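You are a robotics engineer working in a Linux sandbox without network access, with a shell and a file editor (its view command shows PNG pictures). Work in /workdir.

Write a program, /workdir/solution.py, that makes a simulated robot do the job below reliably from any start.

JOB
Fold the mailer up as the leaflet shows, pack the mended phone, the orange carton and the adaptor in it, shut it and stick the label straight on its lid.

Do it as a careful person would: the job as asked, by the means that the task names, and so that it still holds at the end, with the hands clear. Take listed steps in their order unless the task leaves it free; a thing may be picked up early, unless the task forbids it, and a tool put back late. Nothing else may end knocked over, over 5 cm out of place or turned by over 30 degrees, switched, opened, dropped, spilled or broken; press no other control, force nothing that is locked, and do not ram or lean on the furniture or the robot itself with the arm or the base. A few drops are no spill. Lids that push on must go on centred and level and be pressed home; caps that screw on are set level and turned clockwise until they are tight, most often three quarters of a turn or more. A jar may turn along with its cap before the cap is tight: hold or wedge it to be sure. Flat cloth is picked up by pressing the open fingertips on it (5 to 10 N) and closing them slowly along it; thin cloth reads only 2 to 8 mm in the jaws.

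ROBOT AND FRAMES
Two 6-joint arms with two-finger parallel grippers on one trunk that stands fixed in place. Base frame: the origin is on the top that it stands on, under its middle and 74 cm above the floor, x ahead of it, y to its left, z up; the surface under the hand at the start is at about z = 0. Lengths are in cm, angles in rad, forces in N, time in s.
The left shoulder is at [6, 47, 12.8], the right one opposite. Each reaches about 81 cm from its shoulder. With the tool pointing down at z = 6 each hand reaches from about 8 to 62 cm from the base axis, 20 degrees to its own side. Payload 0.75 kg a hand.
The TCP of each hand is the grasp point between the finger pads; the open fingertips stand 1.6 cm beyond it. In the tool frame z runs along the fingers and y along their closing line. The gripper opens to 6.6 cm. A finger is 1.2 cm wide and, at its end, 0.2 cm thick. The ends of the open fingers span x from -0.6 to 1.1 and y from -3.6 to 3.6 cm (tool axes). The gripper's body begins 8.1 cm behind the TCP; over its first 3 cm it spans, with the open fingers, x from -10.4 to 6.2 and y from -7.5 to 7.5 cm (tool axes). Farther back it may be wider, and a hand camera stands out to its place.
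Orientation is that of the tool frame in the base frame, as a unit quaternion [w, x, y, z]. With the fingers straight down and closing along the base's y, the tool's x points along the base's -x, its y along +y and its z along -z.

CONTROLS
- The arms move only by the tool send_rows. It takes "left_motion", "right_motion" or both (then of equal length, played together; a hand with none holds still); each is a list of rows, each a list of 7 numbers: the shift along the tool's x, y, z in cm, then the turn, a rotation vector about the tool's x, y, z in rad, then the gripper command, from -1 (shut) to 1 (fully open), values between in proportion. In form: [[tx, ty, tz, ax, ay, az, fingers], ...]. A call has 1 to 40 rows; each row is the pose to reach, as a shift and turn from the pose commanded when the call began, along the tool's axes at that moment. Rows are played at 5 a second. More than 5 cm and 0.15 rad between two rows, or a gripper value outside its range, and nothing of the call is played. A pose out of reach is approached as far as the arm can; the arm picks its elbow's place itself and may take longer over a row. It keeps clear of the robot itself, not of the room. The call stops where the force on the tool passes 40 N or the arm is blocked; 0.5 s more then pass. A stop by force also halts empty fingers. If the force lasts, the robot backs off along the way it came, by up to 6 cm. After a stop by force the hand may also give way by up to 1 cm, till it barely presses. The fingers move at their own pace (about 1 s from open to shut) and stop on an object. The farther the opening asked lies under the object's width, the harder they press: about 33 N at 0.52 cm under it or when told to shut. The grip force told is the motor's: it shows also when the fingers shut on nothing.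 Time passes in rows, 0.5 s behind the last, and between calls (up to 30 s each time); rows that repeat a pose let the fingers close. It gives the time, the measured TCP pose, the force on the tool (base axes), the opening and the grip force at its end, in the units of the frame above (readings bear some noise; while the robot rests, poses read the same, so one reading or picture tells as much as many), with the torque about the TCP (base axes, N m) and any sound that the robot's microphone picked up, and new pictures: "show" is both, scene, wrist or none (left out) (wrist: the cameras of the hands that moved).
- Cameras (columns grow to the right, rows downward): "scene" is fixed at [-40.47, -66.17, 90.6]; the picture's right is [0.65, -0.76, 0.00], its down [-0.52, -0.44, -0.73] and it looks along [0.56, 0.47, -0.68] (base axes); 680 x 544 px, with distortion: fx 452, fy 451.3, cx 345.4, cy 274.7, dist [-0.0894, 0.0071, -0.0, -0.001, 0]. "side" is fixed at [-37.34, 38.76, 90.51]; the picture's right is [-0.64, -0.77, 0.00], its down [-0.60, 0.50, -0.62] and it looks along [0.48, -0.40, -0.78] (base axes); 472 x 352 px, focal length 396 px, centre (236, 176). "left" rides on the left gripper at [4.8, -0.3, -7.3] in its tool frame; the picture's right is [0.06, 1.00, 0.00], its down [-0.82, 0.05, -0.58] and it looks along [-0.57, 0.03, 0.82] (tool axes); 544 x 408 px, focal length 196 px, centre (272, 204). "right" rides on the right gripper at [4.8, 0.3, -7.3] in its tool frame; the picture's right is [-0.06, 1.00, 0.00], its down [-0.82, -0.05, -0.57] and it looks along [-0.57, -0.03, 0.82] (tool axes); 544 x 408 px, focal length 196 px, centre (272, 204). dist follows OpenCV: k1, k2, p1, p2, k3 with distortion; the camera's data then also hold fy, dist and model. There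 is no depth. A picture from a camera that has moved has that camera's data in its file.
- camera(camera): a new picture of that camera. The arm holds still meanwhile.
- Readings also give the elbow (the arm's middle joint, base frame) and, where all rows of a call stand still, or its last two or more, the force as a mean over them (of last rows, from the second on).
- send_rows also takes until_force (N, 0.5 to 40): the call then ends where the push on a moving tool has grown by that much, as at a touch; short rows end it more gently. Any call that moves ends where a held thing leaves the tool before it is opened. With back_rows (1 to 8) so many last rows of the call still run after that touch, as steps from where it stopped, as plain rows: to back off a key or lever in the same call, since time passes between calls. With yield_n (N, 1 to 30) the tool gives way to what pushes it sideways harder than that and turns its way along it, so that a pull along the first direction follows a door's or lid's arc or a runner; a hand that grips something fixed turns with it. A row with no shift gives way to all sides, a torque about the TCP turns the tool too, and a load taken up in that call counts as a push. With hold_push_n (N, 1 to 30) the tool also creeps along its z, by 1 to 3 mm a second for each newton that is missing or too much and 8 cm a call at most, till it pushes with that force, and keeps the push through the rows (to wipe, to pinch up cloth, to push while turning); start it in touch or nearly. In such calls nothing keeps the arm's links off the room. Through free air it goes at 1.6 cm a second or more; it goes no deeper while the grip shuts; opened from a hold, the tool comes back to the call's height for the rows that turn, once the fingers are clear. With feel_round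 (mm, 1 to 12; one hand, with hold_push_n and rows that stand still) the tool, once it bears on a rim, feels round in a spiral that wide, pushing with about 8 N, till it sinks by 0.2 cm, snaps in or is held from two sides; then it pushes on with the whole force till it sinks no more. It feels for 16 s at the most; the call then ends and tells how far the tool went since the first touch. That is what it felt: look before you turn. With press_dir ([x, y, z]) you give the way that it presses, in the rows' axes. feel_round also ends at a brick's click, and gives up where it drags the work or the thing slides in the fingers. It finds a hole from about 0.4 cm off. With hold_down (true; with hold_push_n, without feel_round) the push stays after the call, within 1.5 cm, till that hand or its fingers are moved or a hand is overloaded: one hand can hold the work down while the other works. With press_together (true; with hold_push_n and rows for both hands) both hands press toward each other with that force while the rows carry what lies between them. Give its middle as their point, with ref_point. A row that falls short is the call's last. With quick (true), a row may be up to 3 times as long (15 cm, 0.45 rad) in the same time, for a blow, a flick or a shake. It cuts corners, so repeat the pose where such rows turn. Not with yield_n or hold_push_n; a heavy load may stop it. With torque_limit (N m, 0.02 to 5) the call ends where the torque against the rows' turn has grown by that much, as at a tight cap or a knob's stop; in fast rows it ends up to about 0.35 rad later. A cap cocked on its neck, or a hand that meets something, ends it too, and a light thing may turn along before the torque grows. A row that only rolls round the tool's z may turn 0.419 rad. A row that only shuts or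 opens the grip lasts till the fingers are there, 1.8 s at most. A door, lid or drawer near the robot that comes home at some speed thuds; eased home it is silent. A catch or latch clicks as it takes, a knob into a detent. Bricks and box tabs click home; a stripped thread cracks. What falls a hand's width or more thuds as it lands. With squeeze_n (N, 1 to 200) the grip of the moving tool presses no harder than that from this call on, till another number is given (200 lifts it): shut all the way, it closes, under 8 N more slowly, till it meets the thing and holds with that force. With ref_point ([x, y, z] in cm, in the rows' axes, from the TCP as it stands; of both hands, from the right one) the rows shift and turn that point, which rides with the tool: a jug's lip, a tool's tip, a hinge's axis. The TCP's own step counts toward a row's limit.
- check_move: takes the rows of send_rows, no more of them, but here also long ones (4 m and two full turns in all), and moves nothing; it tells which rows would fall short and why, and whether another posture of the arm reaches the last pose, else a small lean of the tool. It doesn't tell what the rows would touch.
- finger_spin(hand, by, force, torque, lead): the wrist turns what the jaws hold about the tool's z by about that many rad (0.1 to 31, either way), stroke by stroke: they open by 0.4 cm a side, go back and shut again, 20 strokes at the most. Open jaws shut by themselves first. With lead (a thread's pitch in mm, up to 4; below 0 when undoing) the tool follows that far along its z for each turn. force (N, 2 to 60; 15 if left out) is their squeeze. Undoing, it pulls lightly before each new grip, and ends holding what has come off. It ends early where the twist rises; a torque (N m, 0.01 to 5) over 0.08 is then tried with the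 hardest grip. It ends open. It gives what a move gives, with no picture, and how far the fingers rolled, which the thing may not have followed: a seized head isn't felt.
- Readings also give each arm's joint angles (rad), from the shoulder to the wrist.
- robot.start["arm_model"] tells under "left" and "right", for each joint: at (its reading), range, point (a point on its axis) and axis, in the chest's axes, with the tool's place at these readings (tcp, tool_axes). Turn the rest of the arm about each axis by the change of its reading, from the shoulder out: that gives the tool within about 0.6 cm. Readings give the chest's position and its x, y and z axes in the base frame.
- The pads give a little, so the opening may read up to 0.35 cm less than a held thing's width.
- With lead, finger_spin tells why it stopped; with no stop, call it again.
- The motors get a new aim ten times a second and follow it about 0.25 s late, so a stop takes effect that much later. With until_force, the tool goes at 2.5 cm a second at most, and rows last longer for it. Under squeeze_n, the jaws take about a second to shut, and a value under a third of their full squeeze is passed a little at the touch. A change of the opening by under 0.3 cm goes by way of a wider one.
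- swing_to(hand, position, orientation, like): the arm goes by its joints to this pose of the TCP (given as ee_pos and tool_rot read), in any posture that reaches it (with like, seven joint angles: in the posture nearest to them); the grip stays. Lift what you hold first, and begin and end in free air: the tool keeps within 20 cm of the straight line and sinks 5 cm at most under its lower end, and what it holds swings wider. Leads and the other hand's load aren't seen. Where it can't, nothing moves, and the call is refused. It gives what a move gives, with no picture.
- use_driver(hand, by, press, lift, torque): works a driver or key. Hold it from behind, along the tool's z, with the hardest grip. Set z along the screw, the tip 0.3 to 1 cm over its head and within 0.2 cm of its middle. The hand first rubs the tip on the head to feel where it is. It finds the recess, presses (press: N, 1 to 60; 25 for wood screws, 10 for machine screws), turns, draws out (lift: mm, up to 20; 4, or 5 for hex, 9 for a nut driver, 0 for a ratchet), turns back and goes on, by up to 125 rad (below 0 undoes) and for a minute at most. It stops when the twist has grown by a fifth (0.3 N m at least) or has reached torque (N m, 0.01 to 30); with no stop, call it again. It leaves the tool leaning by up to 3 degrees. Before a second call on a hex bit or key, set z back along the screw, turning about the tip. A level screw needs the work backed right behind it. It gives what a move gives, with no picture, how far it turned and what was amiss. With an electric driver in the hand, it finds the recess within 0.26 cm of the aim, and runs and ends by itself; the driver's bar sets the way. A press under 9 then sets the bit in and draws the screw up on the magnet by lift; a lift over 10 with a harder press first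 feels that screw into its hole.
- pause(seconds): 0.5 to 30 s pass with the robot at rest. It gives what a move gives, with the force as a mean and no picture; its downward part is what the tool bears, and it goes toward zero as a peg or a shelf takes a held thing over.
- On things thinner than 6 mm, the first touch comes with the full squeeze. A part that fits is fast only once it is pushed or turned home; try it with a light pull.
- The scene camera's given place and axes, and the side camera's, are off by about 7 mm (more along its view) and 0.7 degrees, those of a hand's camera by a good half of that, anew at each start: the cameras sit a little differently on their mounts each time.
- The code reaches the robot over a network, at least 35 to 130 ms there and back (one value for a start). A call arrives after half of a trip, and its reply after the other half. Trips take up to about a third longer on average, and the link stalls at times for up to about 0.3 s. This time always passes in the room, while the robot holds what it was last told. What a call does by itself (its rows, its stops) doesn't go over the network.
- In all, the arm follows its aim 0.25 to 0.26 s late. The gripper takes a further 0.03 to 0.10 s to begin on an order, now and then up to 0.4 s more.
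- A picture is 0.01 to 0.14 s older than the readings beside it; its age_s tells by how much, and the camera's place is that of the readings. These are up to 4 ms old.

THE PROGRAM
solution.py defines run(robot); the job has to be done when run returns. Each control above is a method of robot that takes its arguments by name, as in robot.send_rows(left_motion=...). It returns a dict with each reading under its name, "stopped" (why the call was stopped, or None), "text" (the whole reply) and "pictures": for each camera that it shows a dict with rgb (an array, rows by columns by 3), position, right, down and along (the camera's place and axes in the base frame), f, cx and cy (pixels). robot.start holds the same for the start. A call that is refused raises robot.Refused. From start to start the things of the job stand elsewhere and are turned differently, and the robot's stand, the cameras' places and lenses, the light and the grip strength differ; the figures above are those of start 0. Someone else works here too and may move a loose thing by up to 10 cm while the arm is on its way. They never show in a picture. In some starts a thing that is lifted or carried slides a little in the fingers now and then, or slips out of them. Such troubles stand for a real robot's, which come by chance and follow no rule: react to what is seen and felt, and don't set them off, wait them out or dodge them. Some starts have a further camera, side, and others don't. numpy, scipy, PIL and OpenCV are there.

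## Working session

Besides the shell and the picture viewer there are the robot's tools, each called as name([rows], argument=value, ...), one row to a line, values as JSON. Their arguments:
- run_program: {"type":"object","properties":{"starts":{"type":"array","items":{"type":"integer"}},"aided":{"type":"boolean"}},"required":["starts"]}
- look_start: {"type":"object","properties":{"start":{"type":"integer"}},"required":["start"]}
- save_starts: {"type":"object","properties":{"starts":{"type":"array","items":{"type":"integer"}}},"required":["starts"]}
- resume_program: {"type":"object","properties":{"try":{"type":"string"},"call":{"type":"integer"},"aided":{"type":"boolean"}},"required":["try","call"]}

Start 0 reads:
clock: 0.0
left_ee_pos: [36.59, 20.0, 20.93]
left_tool_rot: [-0.006, 0.002, 1.0, 0.005]
left_wrist_force: [0.0, -0.3, 0.0]
left_moment: [0.01, 0.02, -0.01]
left_opening: 6.59
left_finger_force: 0.0
left_joint angles: [0.723, 0.176, 0.0, 1.408, 0.0, 1.574, 0.719]
left_elbow: [14.3, 39.59, 41.3]
right_ee_pos: [33.65, -10.65, 20.86]
right_tool_rot: [-0.004, -0.002, 1.0, -0.007]
right_wrist_force: [1.1, 0.6, -0.1]
right_moment: [0.02, 0.01, -0.03]
right_opening: 6.59
right_finger_force: 0.0
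right_joint angles: [0.922, 0.358, 0.0, 1.145, 0.0, 1.656, 0.918]
right_elbow: [15.7, -34.18, 38.79]
chest position: [-0.0, 0.01, 12.81]
chest axes: [[1.0, 0.0, 0.0], [0.0, 1.0, 0.0], [0.0, 0.0, 1.0]]
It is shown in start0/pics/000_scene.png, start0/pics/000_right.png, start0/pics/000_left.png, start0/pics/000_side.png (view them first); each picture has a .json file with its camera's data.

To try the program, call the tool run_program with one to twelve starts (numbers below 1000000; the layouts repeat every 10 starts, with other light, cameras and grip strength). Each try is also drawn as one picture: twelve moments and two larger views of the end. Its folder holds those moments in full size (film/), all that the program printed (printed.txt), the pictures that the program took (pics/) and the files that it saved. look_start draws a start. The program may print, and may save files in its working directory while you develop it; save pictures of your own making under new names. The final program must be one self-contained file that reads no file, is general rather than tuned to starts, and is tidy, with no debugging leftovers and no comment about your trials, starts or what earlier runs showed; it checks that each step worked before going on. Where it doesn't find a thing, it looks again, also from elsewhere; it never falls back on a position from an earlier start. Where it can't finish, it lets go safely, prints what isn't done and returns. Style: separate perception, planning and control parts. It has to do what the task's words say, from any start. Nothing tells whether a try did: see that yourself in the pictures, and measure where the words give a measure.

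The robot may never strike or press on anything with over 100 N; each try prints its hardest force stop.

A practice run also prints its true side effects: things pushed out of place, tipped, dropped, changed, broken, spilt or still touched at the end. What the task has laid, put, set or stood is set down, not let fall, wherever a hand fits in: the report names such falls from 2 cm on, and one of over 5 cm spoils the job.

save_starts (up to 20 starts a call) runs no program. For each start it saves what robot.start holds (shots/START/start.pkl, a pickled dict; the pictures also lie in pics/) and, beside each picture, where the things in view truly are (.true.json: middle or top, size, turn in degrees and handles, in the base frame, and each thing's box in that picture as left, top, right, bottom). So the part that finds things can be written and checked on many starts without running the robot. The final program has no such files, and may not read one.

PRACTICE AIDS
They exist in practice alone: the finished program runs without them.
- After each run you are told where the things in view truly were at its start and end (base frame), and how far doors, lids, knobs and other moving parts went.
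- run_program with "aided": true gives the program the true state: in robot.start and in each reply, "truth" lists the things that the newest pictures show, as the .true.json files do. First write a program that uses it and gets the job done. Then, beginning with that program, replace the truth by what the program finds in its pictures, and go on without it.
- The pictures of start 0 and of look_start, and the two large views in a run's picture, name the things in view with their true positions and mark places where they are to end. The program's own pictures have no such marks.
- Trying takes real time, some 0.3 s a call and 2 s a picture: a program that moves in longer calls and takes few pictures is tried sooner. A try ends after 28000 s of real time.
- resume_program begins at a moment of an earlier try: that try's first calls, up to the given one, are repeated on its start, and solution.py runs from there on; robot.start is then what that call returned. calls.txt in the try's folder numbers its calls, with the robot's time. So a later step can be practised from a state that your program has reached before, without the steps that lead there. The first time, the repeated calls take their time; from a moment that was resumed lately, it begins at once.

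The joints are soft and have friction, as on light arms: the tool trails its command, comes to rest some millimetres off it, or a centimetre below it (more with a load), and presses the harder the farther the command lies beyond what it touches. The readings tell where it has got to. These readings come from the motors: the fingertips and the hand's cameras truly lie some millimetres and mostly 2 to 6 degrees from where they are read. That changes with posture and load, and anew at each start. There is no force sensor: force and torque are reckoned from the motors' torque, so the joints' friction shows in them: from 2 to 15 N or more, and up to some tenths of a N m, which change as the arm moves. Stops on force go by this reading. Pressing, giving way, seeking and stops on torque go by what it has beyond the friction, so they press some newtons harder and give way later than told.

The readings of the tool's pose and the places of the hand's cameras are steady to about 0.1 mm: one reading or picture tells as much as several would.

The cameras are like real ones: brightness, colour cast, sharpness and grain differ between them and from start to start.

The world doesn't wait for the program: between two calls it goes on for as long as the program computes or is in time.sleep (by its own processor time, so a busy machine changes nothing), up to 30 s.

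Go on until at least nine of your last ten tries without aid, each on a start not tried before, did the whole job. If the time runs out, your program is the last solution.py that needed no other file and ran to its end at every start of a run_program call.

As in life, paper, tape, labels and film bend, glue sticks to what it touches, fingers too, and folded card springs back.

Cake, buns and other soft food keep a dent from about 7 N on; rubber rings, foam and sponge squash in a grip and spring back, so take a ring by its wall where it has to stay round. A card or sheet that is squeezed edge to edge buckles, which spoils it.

```bash
cd /workdir; ls -laR . | head -50; nproc; free -g; python3 -V; pip list 2>/dev/null
```

```text
.:
total 16
drwxr-xr-x  4 agent agent 4096 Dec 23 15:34 .
drwxr-xr-x 22 root  root  4096 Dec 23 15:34 ..
drwxr-xr-x  2 agent agent 4096 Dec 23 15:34 pics
drwxr-xr-x  3 agent agent 4096 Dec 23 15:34 start0

./pics:
total 8
drwxr-xr-x 2 agent agent 4096 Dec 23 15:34 .
drwxr-xr-x 4 agent agent 4096 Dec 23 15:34 ..

./start0:
total 12
drwxr-xr-x 3 agent agent 4096 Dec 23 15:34 .
drwxr-xr-x 4 agent agent 4096 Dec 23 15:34 ..
drwxr-xr-x 2 agent agent 4096 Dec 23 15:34 pics

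./start0/pics:
total 1380
drwxr-xr-x 2 agent agent   4096 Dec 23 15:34 .
drwxr-xr-x 3 agent agent   4096 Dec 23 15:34 ..
-rw-r--r-- 1 agent agent    192 Jan  1  1970 000_left.json
-rw-r--r-- 1 agent agent 274341 Jan  1  1970 000_left.png
-rw-r--r-- 1 agent agent    196 Jan  1  1970 000_right.json
-rw-r--r-- 1 agent agent 278175 Jan  1  1970 000_right.png
-rw-r--r-- 1 agent agent    271 Jan  1  1970 000_scene.json
-rw-r--r-- 1 agent agent 545379 Jan  1  1970 000_scene.png
-rw-r--r-- 1 agent agent    196 Jan  1  1970 000_side.json
-rw-r--r-- 1 agent agent 283345 Jan  1  1970 000_side.png
2
               total        used        free      shared  buff/cache   available
Mem:               3           0           3           0           0           3
Swap:              0           0           0
Python 3.13.15
```

View /workdir/start0/pics/000_scene.png

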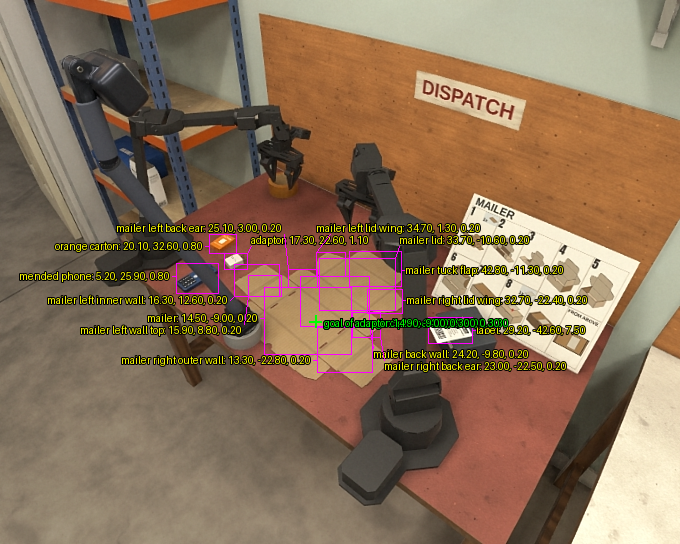

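View /workdir/start0/pics/000_right.png

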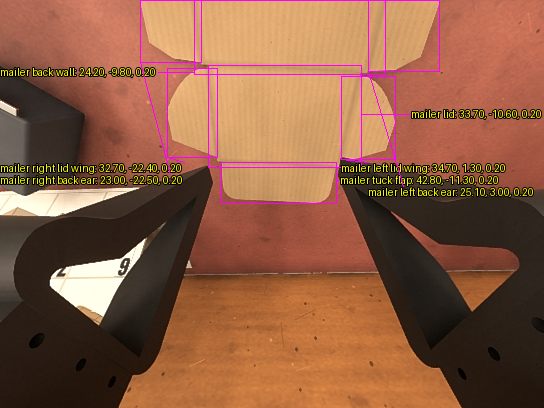

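View /workdir/start0/pics/000_left.png

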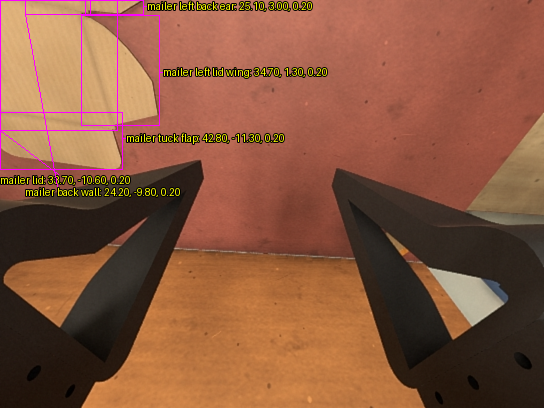

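View /workdir/start0/pics/000_side.png

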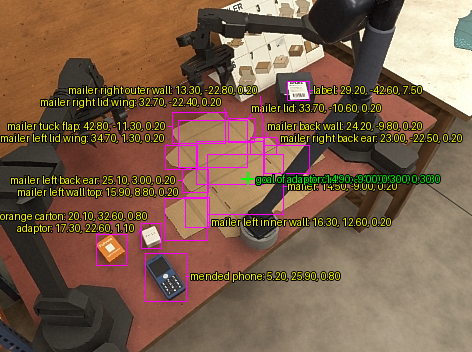

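save_starts(starts=[0,1,2,3,4,5,6,7,8,9,10,11,12,13,14,15,16,17,18,19])

```text
shots/0: start.pkl, pics/000_scene.true.json, pics/000_right.true.json, pics/000_left.true.json, pics/000_side.true.json
shots/1: start.pkl, pics/000_scene.true.json, pics/000_right.true.json, pics/000_left.true.json, pics/000_side.true.json
shots/2: start.pkl, pics/000_scene.true.json, pics/000_right.true.json, pics/000_left.true.json, pics/000_side.true.json
shots/3: start.pkl, pics/000_scene.true.json, pics/000_right.true.json, pics/000_left.true.json, pics/000_side.true.json
shots/4: start.pkl, pics/000_scene.true.json, pics/000_right.true.json, pics/000_left.true.json, pics/000_side.true.json
shots/5: start.pkl, pics/000_scene.true.json, pics/000_right.true.json, pics/000_left.true.json, pics/000_side.true.json
shots/6: start.pkl, pics/000_scene.true.json, pics/000_right.true.json, pics/000_left.true.json, pics/000_side.true.json
shots/7: start.pkl, pics/000_scene.true.json, pics/000_right.true.json, pics/000_left.true.json, pics/000_side.true.json
shots/8: start.pkl, pics/000_scene.true.json, pics/000_right.true.json, pics/000_left.true.json, pics/000_side.true.json
shots/9: start.pkl, pics/000_scene.true.json, pics/000_right.true.json, pics/000_left.true.json, pics/000_side.true.json
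shots/10: start.pkl, pics/000_scene.true.json, pics/000_right.true.json, pics/000_left.true.json, pics/000_side.true.json
shots/11: start.pkl, pics/000_scene.true.json, pics/000_right.true.json, pics/000_left.true.json, pics/000_side.true.json
shots/12: start.pkl, pics/000_scene.true.json, pics/000_right.true.json, pics/000_left.true.json, pics/000_side.true.json
shots/13: start.pkl, pics/000_scene.true.json, pics/000_right.true.json, pics/000_left.true.json, pics/000_side.true.json
shots/14: start.pkl, pics/000_scene.true.json, pics/000_right.true.json, pics/000_left.true.json, pics/000_side.true.json
shots/15: start.pkl, pics/000_scene.true.json, pics/000_right.true.json, pics/000_left.true.json, pics/000_side.true.json
shots/16: start.pkl, pics/000_scene.true.json, pics/000_right.true.json, pics/000_left.true.json, pics/000_side.true.json
shots/17: start.pkl, pics/000_scene.true.json, pics/000_right.true.json, pics/000_left.true.json, pics/000_side.true.json
shots/18: start.pkl, pics/000_scene.true.json, pics/000_right.true.json, pics/000_left.true.json, pics/000_side.true.json
shots/19: start.pkl, pics/000_scene.true.json, pics/000_right.true.json, pics/000_left.true.json, pics/000_side.true.json
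```

```bash
cd /workdir; cat start0/pics/*.json; python3 -c "
import numpy, scipy, cv2, PIL; print(numpy.__version__, scipy.__version__, cv2.__version__, PIL.__version__)"; python3 -c "import matplotlib; print(matplotlib.__version__)"; ls shots shots/0 shots/0/pics
```

```text
{"position": [31.9, 19.73, 28.29], "right": [-0.056, 0.9984, 0.0107], "down": [0.824, 0.0402, 0.5651], "along": [0.5638, 0.0405, -0.8249], "f": 196.1, "cx": 272.0, "cy": 204.0, "age_s": 0.025}{"position": [28.96, -10.25, 28.24], "right": [0.0565, 0.9983, -0.0152], "down": [0.8223, -0.038, 0.5678], "along": [0.5661, -0.0446, -0.8231], "f": 196.1, "cx": 272.0, "cy": 204.0, "age_s": 0.03}{"position": [-40.47, -66.17, 90.6], "right": [0.6463, -0.7631, 0.0], "down": [-0.519, -0.4395, -0.7331], "along": [0.5594, 0.4738, -0.6801], "f": 452.0, "cx": 345.4, "cy": 274.7, "fy": 451.3, "dist": [-0.0894, 0.0071, -0.0, -0.001, 0], "model": "radial", "age_s": 0.029}{"position": [-37.34, 38.76, 90.51], "right": [-0.6394, -0.7689, 0.0], "down": [-0.6025, 0.501, -0.6213], "along": [0.4777, -0.3972, -0.7836], "f": 395.7, "cx": 236.0, "cy": 176.0, "age_s": 0.027}2.3.5 1.16.1 4.12.0 12.3.0
shots:
0
1
10
11
12
13
14
15
16
17
18
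19
2
3
4
5
6
7
8
9

shots/0:
pics
start.pkl

shots/0/pics:
000_left.json
000_left.png
000_left.true.json
000_right.json
000_right.png
000_right.true.json
000_scene.json
000_scene.png
000_scene.true.json
000_side.json
000_side.png
000_side.true.jsonTraceback (most recent call last):
  File "<string>", line 1, in <module>
    import matplotlib; print(matplotlib.__version__)
    ^^^^^^^^^^^^^^^^^
ModuleNotFoundError: No module named 'matplotlib'
```

```bash
cd /workdir; python3 -c "
import pickle, json
s=pickle.load(open('shots/0/start.pkl','rb'))
for k,v in s.items():
    if k=='pictures':
        for c,p in v.items(): print(c,{a:(b.shape if hasattr(b,'shape') else b) for a,b in p.items()})
    else: print(k, v)
"; cat shots/0/pics/000_scene.true.json
```

```text
stopped None
text clock: 0.0
left_ee_pos: [36.59, 20.0, 20.93]
left_tool_rot: [-0.006, 0.002, 1.0, 0.005]
left_wrist_force: [0.0, -0.3, 0.0]
left_moment: [0.01, 0.02, -0.01]
left_opening: 6.59
left_finger_force: 0.0
left_joint angles: [0.723, 0.176, 0.0, 1.408, 0.0, 1.574, 0.719]
left_elbow: [14.3, 39.59, 41.3]
right_ee_pos: [33.65, -10.65, 20.86]
right_tool_rot: [-0.004, -0.002, 1.0, -0.007]
right_wrist_force: [1.1, 0.6, -0.1]
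right_moment: [0.02, 0.01, -0.03]
right_opening: 6.59
right_finger_force: 0.0
right_joint angles: [0.922, 0.358, 0.0, 1.145, 0.0, 1.656, 0.918]
right_elbow: [15.7, -34.18, 38.79]
chest position: [-0.0, 0.01, 12.81]
chest axes: [[1.0, 0.0, 0.0], [0.0, 1.0, 0.0], [0.0, 0.0, 1.0]]
clock 0.0
left_ee_pos [36.59, 20.0, 20.93]
left_tool_rot [-0.006, 0.002, 1.0, 0.005]
left_wrist_force [0.0, -0.3, 0.0]
left_moment [0.01, 0.02, -0.01]
left_opening 6.59
left_finger_force 0.0
left_joint angles [0.723, 0.176, 0.0, 1.408, 0.0, 1.574, 0.719]
left_elbow [14.3, 39.59, 41.3]
right_ee_pos [33.65, -10.65, 20.86]
right_tool_rot [-0.004, -0.002, 1.0, -0.007]
right_wrist_force [1.1, 0.6, -0.1]
right_moment [0.02, 0.01, -0.03]
right_opening 6.59
right_finger_force 0.0
right_joint angles [0.922, 0.358, 0.0, 1.145, 0.0, 1.656, 0.918]
right_elbow [15.7, -34.18, 38.79]
chest position [-0.0, 0.01, 12.81]
chest axes [[1.0, 0.0, 0.0], [0.0, 1.0, 0.0], [0.0, 0.0, 1.0]]
scene {'position': (3,), 'right': (3,), 'down': (3,), 'along': (3,), 'f': 452.0, 'cx': 345.4, 'cy': 274.7, 'fy': 451.3, 'dist': (5,), 'model': 'radial', 'age_s': 0.029, 'rgb': (544, 680, 3)}
right {'position': (3,), 'right': (3,), 'down': (3,), 'along': (3,), 'f': 196.1, 'cx': 272.0, 'cy': 204.0, 'age_s': 0.03, 'rgb': (408, 544, 3)}
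left {'position': (3,), 'right': (3,), 'down': (3,), 'along': (3,), 'f': 196.1, 'cx': 272.0, 'cy': 204.0, 'age_s': 0.025, 'rgb': (408, 544, 3)}
side {'position': (3,), 'right': (3,), 'down': (3,), 'along': (3,), 'f': 395.7, 'cx': 236.0, 'cy': 176.0, 'age_s': 0.027, 'rgb': (352, 472, 3)}
arm_model {'left': {'at': [0.72274, 0.17593, 0.0, 1.40813, 0.0007, 1.57359, 0.7182], 'range': [[-3.05433, 3.05433], [-1.81514, 1.22173], [0.0, 0.0], [0.03491, 3.10669], [-3.05433, 3.05433], [-1.8326, 2.19911], [-3.05433, 3.05433]], 'point': [[6.0, 47.0, -4.8], [6.0, 47.0, 0.0], [6.0, 47.0, 0.0], [14.34, 39.65, 28.5], [29.34, 26.42, 28.23], [36.84, 19.81, 28.1], [36.7, 19.91, 17.62]], 'axis': [[0.0, 0.0, -1.0], [0.6614, 0.75, 0.0], [0.0, 0.0, 0.0], [0.6614, 0.75, 0.0], [-0.75, 0.6614, 0.0134], [0.6614, 0.75, -0.0007], [0.0126, -0.0102, 0.9999]], 'slides': [False, False, False, False, False, False, False], 'tcp': [36.59, 20.01, 8.12], 'tool_axes': [[-0.9999, 0.0036, 0.0118], [0.0038, 0.9999, 0.0102], [-0.0118, 0.0102, -0.9999]]}, 'right': {'at': [0.92153, 0.35779, 0.0, 1.14563, -0.0007, 1.65544, 0.91735], 'range': [[-3.05433, 3.05433], [-1.81514, 1.22173], [0.0, 0.0], [0.03491, 3.10669], [-3.05433, 3.05433], [-1.8326, 2.19911], [-3.05433, 3.05433]], 'point': [[6.0, -47.0, -4.8], [6.0, -47.0, 0.0], [6.0, -47.0, 0.0], [15.73, -34.19, 26.02], [27.79, -18.29, 27.36], [33.82, -10.35, 28.03], [33.72, -10.49, 17.56]], 'axis': [[0.0, 0.0, 1.0], [-0.7965, 0.6046, 0.0], [0.0, 0.0, 0.0], [-0.7965, 0.6046, 0.0], [0.6032, 0.7947, 0.0672], [-0.7965, 0.6046, -0.0007], [-0.01, -0.0143, -0.9998]], 'slides': [False, False, False, False, False, False, False], 'tcp': [33.63, -10.63, 8.06], 'tool_axes': [[-1.0, -0.0032, 0.0092], [-0.0034, 0.9999, -0.0143], [-0.0092, -0.0143, -0.9999]]}}
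{"time_s": 0.0, "things": [{"name": "mailer", "centre": [14.5, -9.0, 0.2], "size": [20.6, 12.3, 0.3], "yaw": -95.0, "tilt": 0, "foot_top_z": [0.0, 0.3], "box": [264, 287, 351, 354]}, {"name": "mended phone", "centre": [5.2, 25.9, 0.8], "size": [4.8, 11.4, 1.6], "yaw": -93.0, "tilt": 0, "foot_top_z": [0.0, 1.6], "box": [176, 263, 218, 293]}, {"name": "mailer inside", "top": [14.9, -9.0, 0.3], "size": [16.2, 9.6], "yaw": -95.0}, {"name": "orange carton", "centre": [20.1, 32.6, 0.8], "size": [4.6, 6.6, 1.6], "yaw": -87.0, "tilt": 0, "foot_top_z": [0.0, 1.6], "box": [209, 234, 236, 253]}, {"name": "adaptor", "centre": [17.3, 22.6, 1.1], "size": [3.8, 6.4, 2.1], "yaw": -102.0, "tilt": 0, "foot_top_z": [0.0, 2.1], "box": [224, 253, 247, 269]}, {"name": "label", "centre": [29.2, -42.6, 7.5], "size": [6.0, 9.0, 0.0], "yaw": -127.0, "tilt": 0, "foot_top_z": [7.4, 7.6], "box": [428, 317, 472, 343]}, {"name": "mailer lid", "centre": [33.7, -10.6, 0.2], "moves": "turns", "axis": [-0.08, -1.0, 0.0], "pivot": [27.7, -10.1, 0.2], "now": -0.0, "shut_open": [90.0, 0.0], "box": [319, 258, 395, 310]}, {"name": "mailer tuck flap", "centre": [42.8, -11.3, 0.2], "handles": [[45.2, -11.5, 0.2]], "moves": "turns", "axis": [-0.08, -1.0, 0.0], "pivot": [39.6, -11.0, 0.2], "now": -0.0, "shut_open": [90.0, 0.0], "box": [349, 251, 401, 286]}, {"name": "mailer back wall", "centre": [24.2, -9.8, 0.2], "moves": "turns", "axis": [-0.08, -1.0, 0.0], "pivot": [20.6, -9.5, 0.2], "now": -0.0, "shut_open": [90.0, 0.0], "box": [300, 276, 369, 326]}, {"name": "mailer right lid wing", "centre": [32.7, -22.4, 0.2], "handles": [[33.7, -25.2, 0.2]], "moves": "turns", "axis": [-1.0, 0.08, 0.0], "pivot": [32.7, -19.7, 0.2], "now": 0.0, "shut_open": [90.0, 0.0], "box": [367, 289, 402, 313]}, {"name": "mailer left lid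 wing", "centre": [34.7, 1.3, 0.2], "handles": [[36.1, 3.9, 0.2]], "moves": "turns", "axis": [1.0, -0.08, 0.0], "pivot": [34.2, -1.4, 0.2], "now": 0.0, "shut_open": [90.0, 0.0], "box": [316, 252, 345, 276]}, {"name": "mailer right back ear", "centre": [23.0, -22.5, 0.2], "handles": [[22.4, -24.6, 0.2]], "moves": "turns", "axis": [-1.0, 0.08, 0.0], "pivot": [23.4, -19.7, 0.2], "now": 0.0, "shut_open": [90.0, 0.0], "box": [352, 312, 380, 337]}, {"name": "mailer left back ear", "centre": [25.1, 3.0, 0.2], "handles": [[24.8, 5.2, 0.2]], "moves": "turns", "axis": [1.0, -0.08, 0.0], "pivot": [25.0, 0.2, 0.2], "now": 0.0, "shut_open": [90.0, 0.0], "box": [288, 269, 317, 287]}, {"name": "mailer left inner wall", "centre": [16.3, 12.6, 0.2], "handles": [[16.5, 15.3, 0.2]], "moves": "turns", "axis": [1.0, -0.08, 0.0], "pivot": [16.0, 9.1, 0.2], "now": 0.0, "shut_open": [90.0, 0.0], "box": [234, 264, 279, 296]}, {"name": "mailer left wall top", "centre": [15.9, 8.8, 0.2], "moves": "turns", "axis": [1.0, -0.08, 0.0], "pivot": [15.9, 8.4, 0.2], "now": 0.0, "shut_open": [90.0, 0.0], "box": [248, 275, 281, 296]}, {"name": "mailer right outer wall", "centre": [13.3, -22.8, 0.2], "moves": "turns", "axis": [-1.0, 0.08, 0.0], "pivot": [13.6, -19.3, 0.2], "now": 0.0, "shut_open": [90.0, 0.0], "box": [317, 327, 372, 372]}]}
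```

```bash
cd /workdir; python3 -c "
import cv2, numpy as np
im=cv2.imread('shots/0/pics/000_scene.png')
cv2.imwrite('pics/a.png', cv2.resize(im[170:400,410:660],None,fx=5,fy=5,interpolation=cv2.INTER_CUBIC))
cv2.imwrite('pics/b.png', cv2.resize(im[190:420,150:510],None,fx=4,fy=4,interpolation=cv2.INTER_CUBIC))
"
```

```text
(no output)
```

View /workdir/pics/a.png

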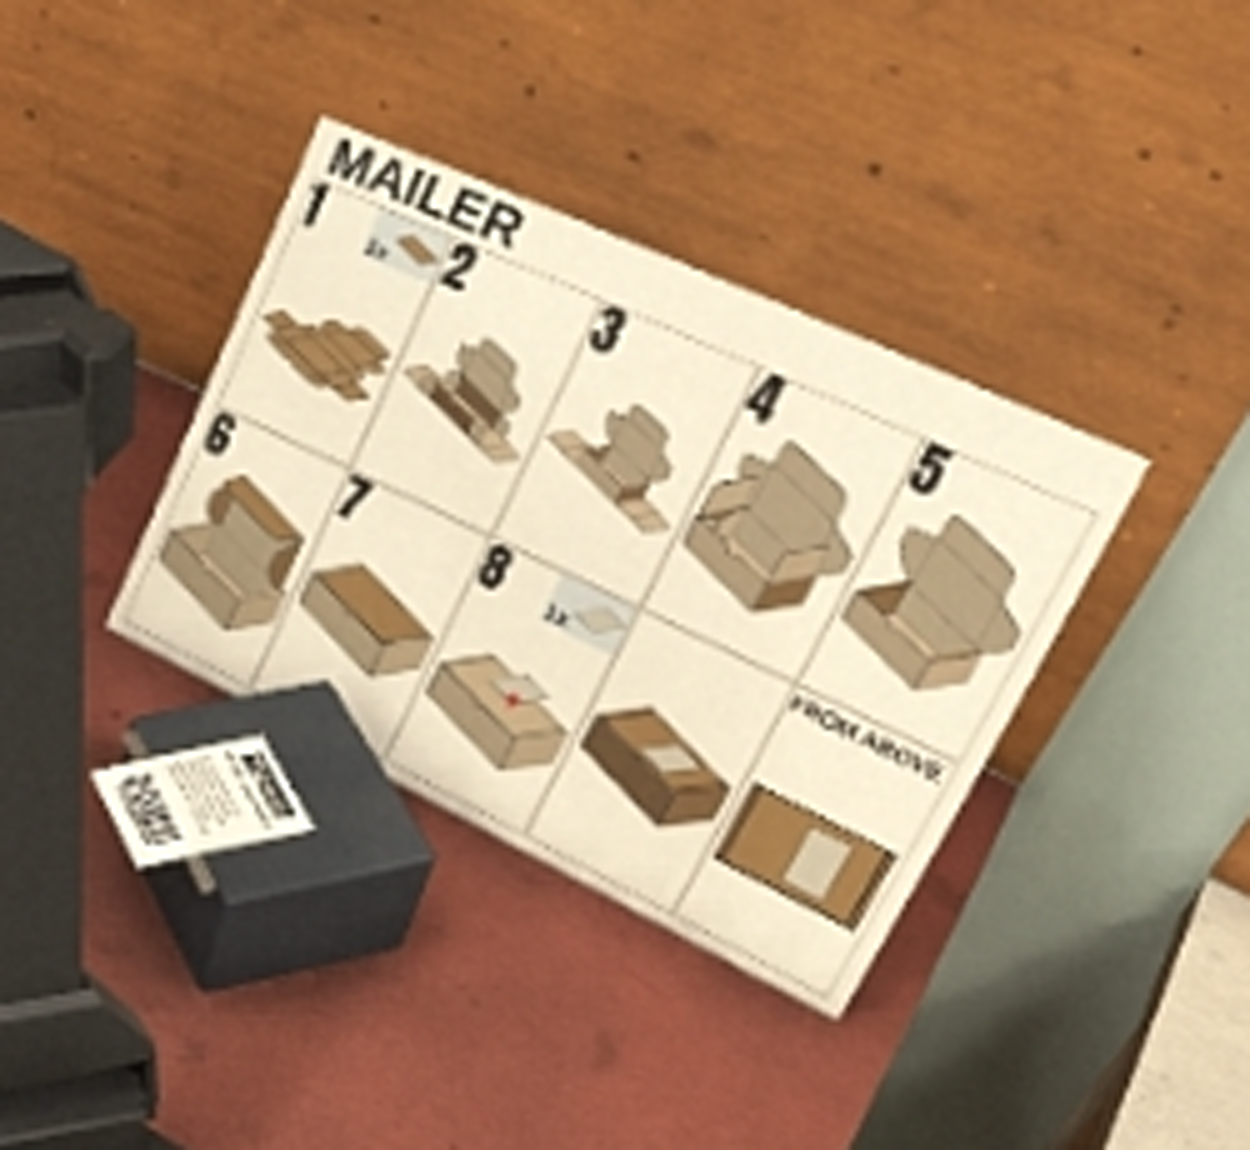

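View /workdir/pics/b.png

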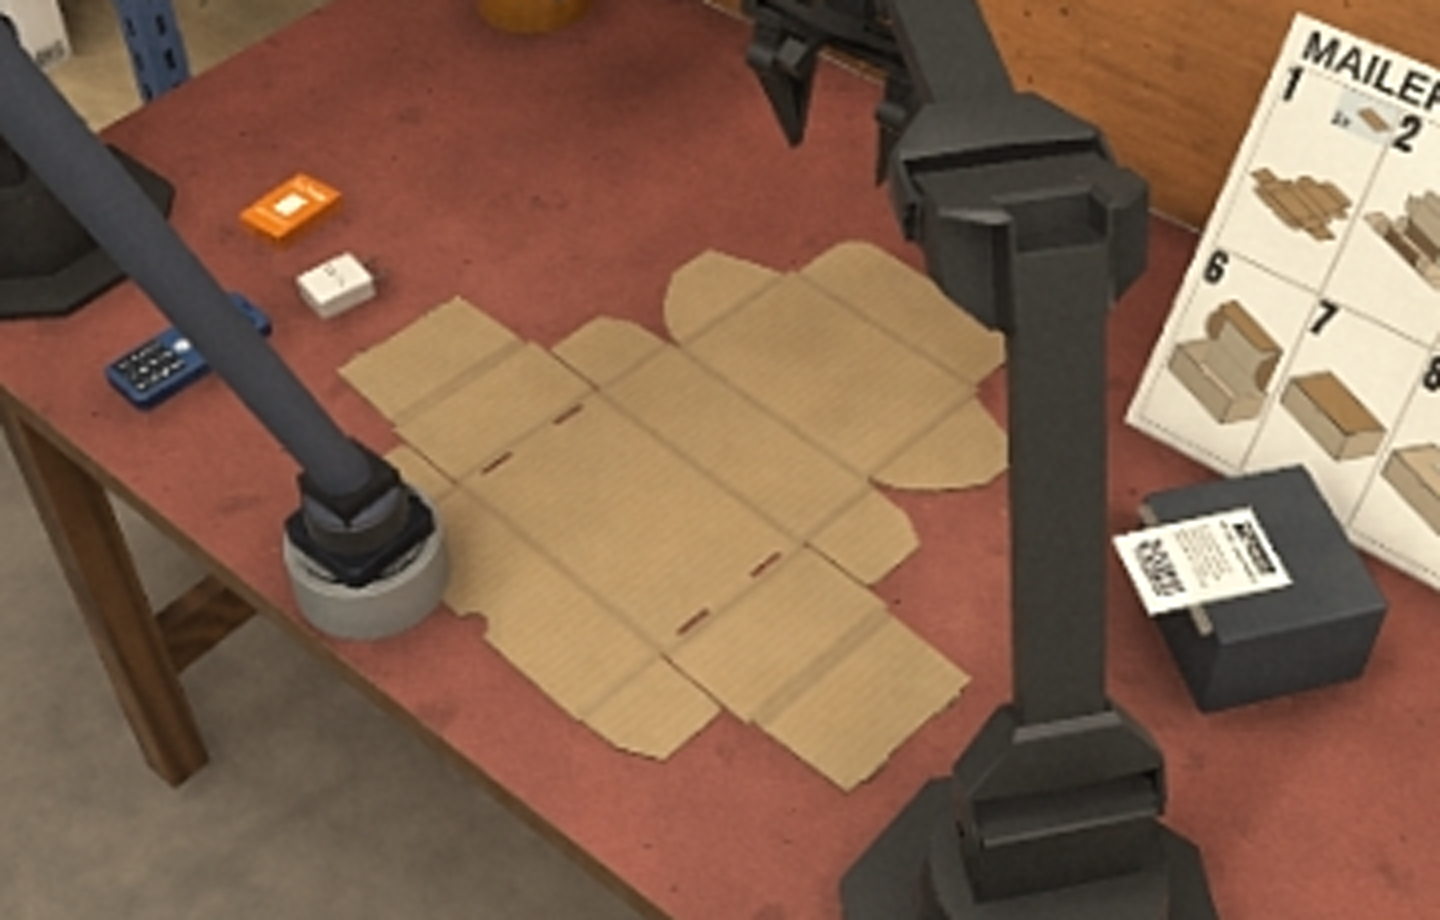

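```bash
cd /workdir; cat > show_truth.py <<'E'
import json,glob,sys,pickle
for s in range(20):
    T={}
    for f in glob.glob(f'shots/{s}/pics/*.true.json'):
        for t in json.load(open(f))['things']: T[t['name']]=t
    st=pickle.load(open(f'shots/{s}/start.pkl','rb'))
    print('==',s, list(st['pictures']), st['left_ee_pos'], st['right_ee_pos'], st['chest position'], st['arm_model']['left']['point'][0], st['pictures']['scene']['position'])
    for n,t in T.items():
        if 'size' in t: print('   ',n,t.get('centre',t.get('top')),t['size'],t['yaw'])
    if s<2: print([n for n in T])
E
python3 show_truth.py
```

```text
== 0 ['scene', 'right', 'left', 'side'] [36.59, 20.0, 20.93] [33.65, -10.65, 20.86] [-0.0, 0.01, 12.81] [6.0, 47.0, -4.8] [-40.47 -66.17  90.6 ]
    mailer [14.5, -9.0, 0.2] [20.6, 12.3, 0.3] -95.0
    mended phone [5.2, 25.9, 0.8] [4.8, 11.4, 1.6] -93.0
    mailer inside [14.9, -9.0, 0.3] [16.2, 9.6] -95.0
    orange carton [20.1, 32.6, 0.8] [4.6, 6.6, 1.6] -87.0
    adaptor [17.3, 22.6, 1.1] [3.8, 6.4, 2.1] -102.0
    label [29.2, -42.6, 7.5] [6.0, 9.0, 0.0] -127.0
['mailer', 'mended phone', 'mailer inside', 'orange carton', 'adaptor', 'label', 'mailer lid', 'mailer tuck flap', 'mailer back wall', 'mailer right lid wing', 'mailer left lid wing', 'mailer right back ear', 'mailer left back ear', 'mailer left inner wall', 'mailer left wall top', 'mailer right outer wall']
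== 1 ['scene', 'right', 'left', 'side'] [33.99, 9.43, 20.87] [29.96, -18.7, 26.99] [-0.02, 0.01, 12.78] [6.0, 47.0, -4.8] [-37.72  52.97 118.89]
    mailer [22.3, -12.7, 0.2] [20.6, 12.3, 0.3] -68.0
    mended phone [5.1, 24.5, 0.8] [4.8, 11.4, 1.6] -90.0
    mailer inside [22.7, -12.5, 0.3] [16.2, 9.6] -68.0
    orange carton [21.1, 25.7, 0.8] [4.6, 6.6, 1.6] -109.0
    adaptor [26.9, 18.1, 1.1] [3.8, 6.4, 2.1] -100.0
    label [26.1, -48.7, 7.5] [6.0, 9.0, 0.0] -98.0
['mailer', 'mended phone', 'mailer inside', 'orange carton', 'adaptor', 'label', 'mailer left lid wing', 'mailer left back ear', 'mailer lid', 'mailer right back ear', 'mailer tuck flap', 'mailer right outer wall', 'mailer back wall', 'mailer left wall top', 'mailer left outer wall', 'mailer right wall top']
== 2 ['scene', 'right', 'left', 'side'] [29.38, 19.72, 28.8] [33.18, -11.9, 23.77] [-0.0, -0.01, 12.8] [6.0, 47.0, -4.8] [ -39.1  -114.91  154.24]
    mailer [19.9, -4.8, 0.2] [20.6, 12.3, 0.3] -102.0
    mended phone [6.2, 21.9, 0.8] [4.8, 11.4, 1.6] -108.0
    mailer inside [20.3, -4.9, 0.3] [16.2, 9.6] -102.0
    orange carton [6.2, 33.3, 0.8] [4.6, 6.6, 1.6] -110.0
    adaptor [27.7, 23.9, 1.1] [3.8, 6.4, 2.1] -108.0
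    label [24.0, -46.6, 7.5] [6.0, 9.0, 0.0] -78.0
== 3 ['scene', 'right', 'left', 'side'] [31.49, 15.94, 23.3] [33.4, -11.06, 20.86] [-0.0, -0.0, 12.8] [6.0, 47.0, -4.8] [-41.13  45.44  77.99]
    mailer [16.6, -5.7, 0.2] [20.6, 12.3, 0.3] -101.0
    mended phone [4.4, 19.4, 0.8] [4.8, 11.4, 1.6] -62.0
    mailer inside [17.0, -5.8, 0.3] [16.2, 9.6] -101.0
    orange carton [26.3, 31.7, 0.8] [4.6, 6.6, 1.6] -95.0
    adaptor [20.0, 24.0, 1.1] [3.8, 6.4, 2.1] -110.0
    label [26.4, -45.7, 7.5] [6.0, 9.0, 0.0] -69.0
== 4 ['scene', 'right', 'left', 'side'] [41.8, 27.06, 20.9] [34.19, -8.76, 20.85] [-0.01, -0.01, 12.8] [6.0, 47.0, -4.8] [ -38.09 -109.01  101.21]
    mailer [17.5, -6.2, 0.2] [20.6, 12.3, 0.3] -90.0
    mended phone [5.6, 23.2, 0.8] [4.8, 11.4, 1.6] -80.0
    mailer inside [17.9, -6.2, 0.3] [16.2, 9.6] -90.0
    orange carton [15.2, 32.7, 0.8] [4.6, 6.6, 1.6] -48.0
    adaptor [33.2, 15.6, 1.1] [3.8, 6.4, 2.1] -78.0
    label [29.4, -33.5, 7.5] [6.0, 9.0, 0.0] -90.0
    brown tape roll [54.5, 40.0, 2.4] [10.3, 10.5, 4.8] -90.0
    label feeder [33.2, -33.4, 3.8] [12.0, 11.8, 7.5] -90.0
== 5 ['scene', 'right', 'left', 'side'] [33.06, 25.5, 24.63] [34.26, -8.5, 20.84] [0.0, 0.0, 12.79] [6.0, 47.0, -4.8] [-22.44 -82.12  78.74]
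    mailer [16.9, -6.4, 0.2] [20.6, 12.3, 0.3] -104.0
    mended phone [6.3, 23.5, 0.8] [4.8, 11.4, 1.6] -69.0
    mailer inside [17.2, -6.5, 0.3] [16.2, 9.6] -104.0
    orange carton [23.7, 32.3, 0.8] [4.6, 6.6, 1.6] -108.0
    adaptor [29.1, 22.3, 1.1] [3.8, 6.4, 2.1] -113.0
    label [26.9, -36.3, 7.5] [6.0, 9.0, 0.0] -99.0
== 6 ['scene', 'right', 'left', 'side'] [28.89, 20.46, 29.59] [28.81, -2.04, 22.88] [-0.01, 0.02, 12.8] [6.0, 47.0, -4.8] [-24.78 -75.61  88.47]
    mailer [20.8, -0.5, 0.2] [20.6, 12.3, 0.3] -53.0
    mended phone [2.7, 24.6, 0.8] [4.8, 11.4, 1.6] -94.0
    mailer inside [21.1, -0.3, 0.3] [16.2, 9.6] -53.0
    orange carton [20.5, 35.6, 0.8] [4.6, 6.6, 1.6] -48.0
    adaptor [17.8, 23.4, 1.1] [3.8, 6.4, 2.1] -104.0
    label [27.7, -48.2, 7.5] [6.0, 9.0, 0.0] -124.0
== 7 ['scene', 'right', 'left', 'side'] [32.59, 13.39, 20.89] [32.97, -12.61, 25.83] [0.01, 0.03, 12.78] [6.0, 47.0, -4.8] [-46.86  54.43  67.62]
    mailer [16.4, -10.8, 0.2] [20.6, 12.3, 0.3] -92.0
    mended phone [5.5, 20.3, 0.8] [4.8, 11.4, 1.6] -87.0
    mailer inside [16.8, -10.8, 0.3] [16.2, 9.6] -92.0
    orange carton [19.4, 35.7, 0.8] [4.6, 6.6, 1.6] -118.0
    adaptor [18.6, 23.0, 1.1] [3.8, 6.4, 2.1] -79.0
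    label [24.1, -40.2, 9.0] [6.0, 9.0, 0.0] -82.0
== 8 ['scene', 'right', 'left', 'side'] [33.56, 10.7, 20.91] [29.46, -19.49, 30.37] [0.0, 0.0, 12.81] [6.0, 47.0, -4.8] [-44.    38.98 128.4 ]
    mailer [17.7, -13.5, 0.2] [20.6, 12.3, 0.3] -56.0
    mended phone [4.7, 22.7, 0.8] [4.8, 11.4, 1.6] -65.0
    mailer inside [18.0, -13.2, 0.3] [16.2, 9.6] -56.0
    orange carton [19.8, 30.6, 0.8] [4.6, 6.6, 1.6] -80.0
    adaptor [25.9, 20.4, 1.1] [3.8, 6.4, 2.1] -87.0
    label [23.8, -50.4, 7.5] [6.0, 9.0, 0.0] -77.0
== 9 ['scene', 'right', 'left', 'side'] [32.06, 14.76, 27.08] [34.63, -6.53, 20.79] [-0.0, 0.0, 12.81] [6.0, 47.0, -4.8] [-22.57  56.21  73.7 ]
    mailer [24.7, -4.0, 0.2] [20.6, 12.3, 0.3] -118.0
    mended phone [6.5, 25.7, 0.8] [4.8, 11.4, 1.6] -79.0
    mailer inside [25.0, -4.2, 0.3] [16.2, 9.6] -118.0
    orange carton [30.3, 26.9, 0.8] [4.6, 6.6, 1.6] -83.0
    adaptor [19.7, 19.6, 1.1] [3.8, 6.4, 2.1] -99.0
    label [26.3, -40.2, 7.5] [6.0, 9.0, 0.0] -63.0
== 10 ['scene', 'right', 'left', 'side'] [30.56, 17.81, 28.27] [34.42, -7.84, 20.82] [-0.01, -0.0, 12.81] [6.0, 47.0, -4.8] [ -15.05 -100.2    70.51]
    mailer [14.5, -9.0, 0.2] [20.6, 12.3, 0.3] -95.0
    mended phone [5.2, 25.9, 0.8] [4.8, 11.4, 1.6] -93.0
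    mailer inside [14.9, -9.0, 0.3] [16.2, 9.6] -95.0
    orange carton [20.1, 32.6, 0.8] [4.6, 6.6, 1.6] -87.0
    adaptor [17.3, 22.6, 1.1] [3.8, 6.4, 2.1] -102.0
    label [29.2, -42.6, 7.5] [6.0, 9.0, 0.0] -127.0
== 11 ['scene', 'right', 'left', 'side'] [32.91, 12.7, 26.65] [30.3, -18.14, 29.62] [0.01, 0.02, 12.8] [6.0, 47.0, -4.8] [-42.52  43.06  69.89]
    mailer [22.3, -12.7, 0.2] [20.6, 12.3, 0.3] -68.0
    mended phone [5.1, 24.5, 0.8] [4.8, 11.4, 1.6] -90.0
    mailer inside [22.7, -12.5, 0.3] [16.2, 9.6] -68.0
    orange carton [21.1, 25.7, 0.8] [4.6, 6.6, 1.6] -109.0
    adaptor [26.9, 18.1, 1.1] [3.8, 6.4, 2.1] -100.0
    label [26.1, -48.7, 7.5] [6.0, 9.0, 0.0] -98.0
== 12 ['scene', 'right', 'left', 'side'] [36.72, 19.76, 20.96] [34.11, -9.1, 22.97] [-0.0, -0.01, 12.8] [6.0, 47.0, -4.8] [-46.25  31.92  84.05]
    mailer [19.9, -4.8, 0.2] [20.6, 12.3, 0.3] -102.0
    mended phone [6.2, 21.9, 0.8] [4.8, 11.4, 1.6] -108.0
    mailer inside [20.3, -4.9, 0.3] [16.2, 9.6] -102.0
    orange carton [6.2, 33.3, 0.8] [4.6, 6.6, 1.6] -110.0
    adaptor [27.7, 23.9, 1.1] [3.8, 6.4, 2.1] -108.0
    label [24.0, -46.6, 7.5] [6.0, 9.0, 0.0] -78.0
== 13 ['scene', 'right', 'left', 'side'] [32.31, 14.22, 27.97] [34.46, -7.23, 20.8] [0.0, -0.02, 12.81] [6.0, 47.0, -4.8] [-21.99  53.57  83.72]
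    mailer [16.6, -5.7, 0.2] [20.6, 12.3, 0.3] -101.0
    mended phone [4.4, 19.4, 0.8] [4.8, 11.4, 1.6] -62.0
    mailer inside [17.0, -5.8, 0.3] [16.2, 9.6] -101.0
    orange carton [26.3, 31.7, 0.8] [4.6, 6.6, 1.6] -95.0
    adaptor [20.0, 24.0, 1.1] [3.8, 6.4, 2.1] -110.0
    label [26.4, -45.7, 7.5] [6.0, 9.0, 0.0] -69.0
== 14 ['scene', 'right', 'left', 'side'] [29.25, 19.86, 30.0] [33.36, -11.46, 20.89] [-0.01, 0.01, 12.8] [6.0, 47.0, -4.8] [ -46.35 -101.23  159.31]
    mailer [17.5, -6.2, 0.2] [20.6, 12.3, 0.3] -90.0
    mended phone [5.6, 23.2, 0.8] [4.8, 11.4, 1.6] -80.0
    mailer inside [17.9, -6.2, 0.3] [16.2, 9.6] -90.0
    orange carton [15.2, 32.7, 0.8] [4.6, 6.6, 1.6] -48.0
    adaptor [33.2, 15.6, 1.1] [3.8, 6.4, 2.1] -78.0
    label [29.4, -33.5, 7.5] [6.0, 9.0, 0.0] -90.0
    label feeder [33.2, -33.4, 3.8] [12.0, 11.8, 7.5] -90.0
== 15 ['scene', 'right', 'left', 'side'] [29.75, 19.06, 30.22] [34.85, -5.58, 20.78] [-0.01, -0.01, 12.79] [6.0, 47.0, -4.8] [-30.21  58.94  70.36]
    mailer [16.9, -6.4, 0.2] [20.6, 12.3, 0.3] -104.0
    mended phone [6.3, 23.5, 0.8] [4.8, 11.4, 1.6] -69.0
    mailer inside [17.2, -6.5, 0.3] [16.2, 9.6] -104.0
    orange carton [23.7, 32.3, 0.8] [4.6, 6.6, 1.6] -108.0
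    adaptor [29.1, 22.3, 1.1] [3.8, 6.4, 2.1] -113.0
    label [26.9, -36.3, 7.5] [6.0, 9.0, 0.0] -99.0
== 16 ['scene', 'right', 'left', 'side'] [40.73, 35.28, 23.93] [28.89, -1.58, 20.8] [-0.0, -0.01, 12.79] [6.0, 47.0, -4.8] [-44.72 -77.31 123.96]
    mailer [20.8, -0.5, 0.2] [20.6, 12.3, 0.3] -53.0
    mended phone [2.7, 24.6, 0.8] [4.8, 11.4, 1.6] -94.0
    mailer inside [21.1, -0.3, 0.3] [16.2, 9.6] -53.0
    orange carton [20.5, 35.6, 0.8] [4.6, 6.6, 1.6] -48.0
    adaptor [17.8, 23.4, 1.1] [3.8, 6.4, 2.1] -104.0
    label [27.7, -48.2, 7.5] [6.0, 9.0, 0.0] -124.0
    brown tape roll [54.5, 40.0, 2.4] [10.3, 10.5, 4.8] -90.0
== 17 ['scene', 'right', 'left', 'side'] [32.15, 14.49, 25.68] [31.99, -14.88, 23.74] [0.01, 0.01, 12.8] [6.0, 47.0, -4.8] [-49.31  63.82 114.06]
    mailer [16.4, -10.8, 0.2] [20.6, 12.3, 0.3] -92.0
    mended phone [5.5, 20.3, 0.8] [4.8, 11.4, 1.6] -87.0
    mailer inside [16.8, -10.8, 0.3] [16.2, 9.6] -92.0
    orange carton [19.4, 35.7, 0.8] [4.6, 6.6, 1.6] -118.0
    adaptor [18.6, 23.0, 1.1] [3.8, 6.4, 2.1] -79.0
    label [24.1, -40.2, 9.0] [6.0, 9.0, 0.0] -82.0
== 18 ['scene', 'right', 'left', 'side'] [33.9, 9.58, 23.12] [29.0, -20.18, 28.19] [0.0, 0.01, 12.81] [6.0, 47.0, -4.8] [-42.52 -82.47  68.3 ]
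    mailer [17.7, -13.5, 0.2] [20.6, 12.3, 0.3] -56.0
    mended phone [4.7, 22.7, 0.8] [4.8, 11.4, 1.6] -65.0
    mailer inside [18.0, -13.2, 0.3] [16.2, 9.6] -56.0
    orange carton [19.8, 30.6, 0.8] [4.6, 6.6, 1.6] -80.0
    adaptor [25.9, 20.4, 1.1] [3.8, 6.4, 2.1] -87.0
    label [23.8, -50.4, 7.5] [6.0, 9.0, 0.0] -77.0
== 19 ['scene', 'right', 'left', 'side'] [34.55, 23.46, 25.43] [34.43, -7.34, 20.8] [-0.0, 0.0, 12.78] [6.0, 47.0, -4.8] [ -77.92 -132.43  109.39]
    mailer [24.7, -4.0, 0.2] [20.6, 12.3, 0.3] -118.0
    mended phone [6.5, 25.7, 0.8] [4.8, 11.4, 1.6] -79.0
    mailer inside [25.0, -4.2, 0.3] [16.2, 9.6] -118.0
    orange carton [30.3, 26.9, 0.8] [4.6, 6.6, 1.6] -83.0
    adaptor [19.7, 19.6, 1.1] [3.8, 6.4, 2.1] -99.0
    label [26.3, -40.2, 7.5] [6.0, 9.0, 0.0] -63.0
```

```bash
cd /workdir; python3 -c "
import cv2, numpy as np
ims=[cv2.imread(f'shots/{s}/pics/000_scene.png') for s in range(12)]
print([i.shape for i in ims])
ims=[cv2.resize(i,(680,544)) for i in ims]
cv2.imwrite('pics/a.png', np.vstack([np.hstack(ims[0:3]),np.hstack(ims[3:6])]))
cv2.imwrite('pics/b.png', np.vstack([np.hstack(ims[6:9]),np.hstack(ims[9:12])]))
"
```

```text
[(544, 680, 3), (544, 680, 3), (544, 680, 3), (544, 680, 3), (544, 680, 3), (544, 680, 3), (544, 680, 3), (544, 680, 3), (544, 680, 3), (544, 680, 3), (544, 680, 3), (544, 680, 3)]
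```

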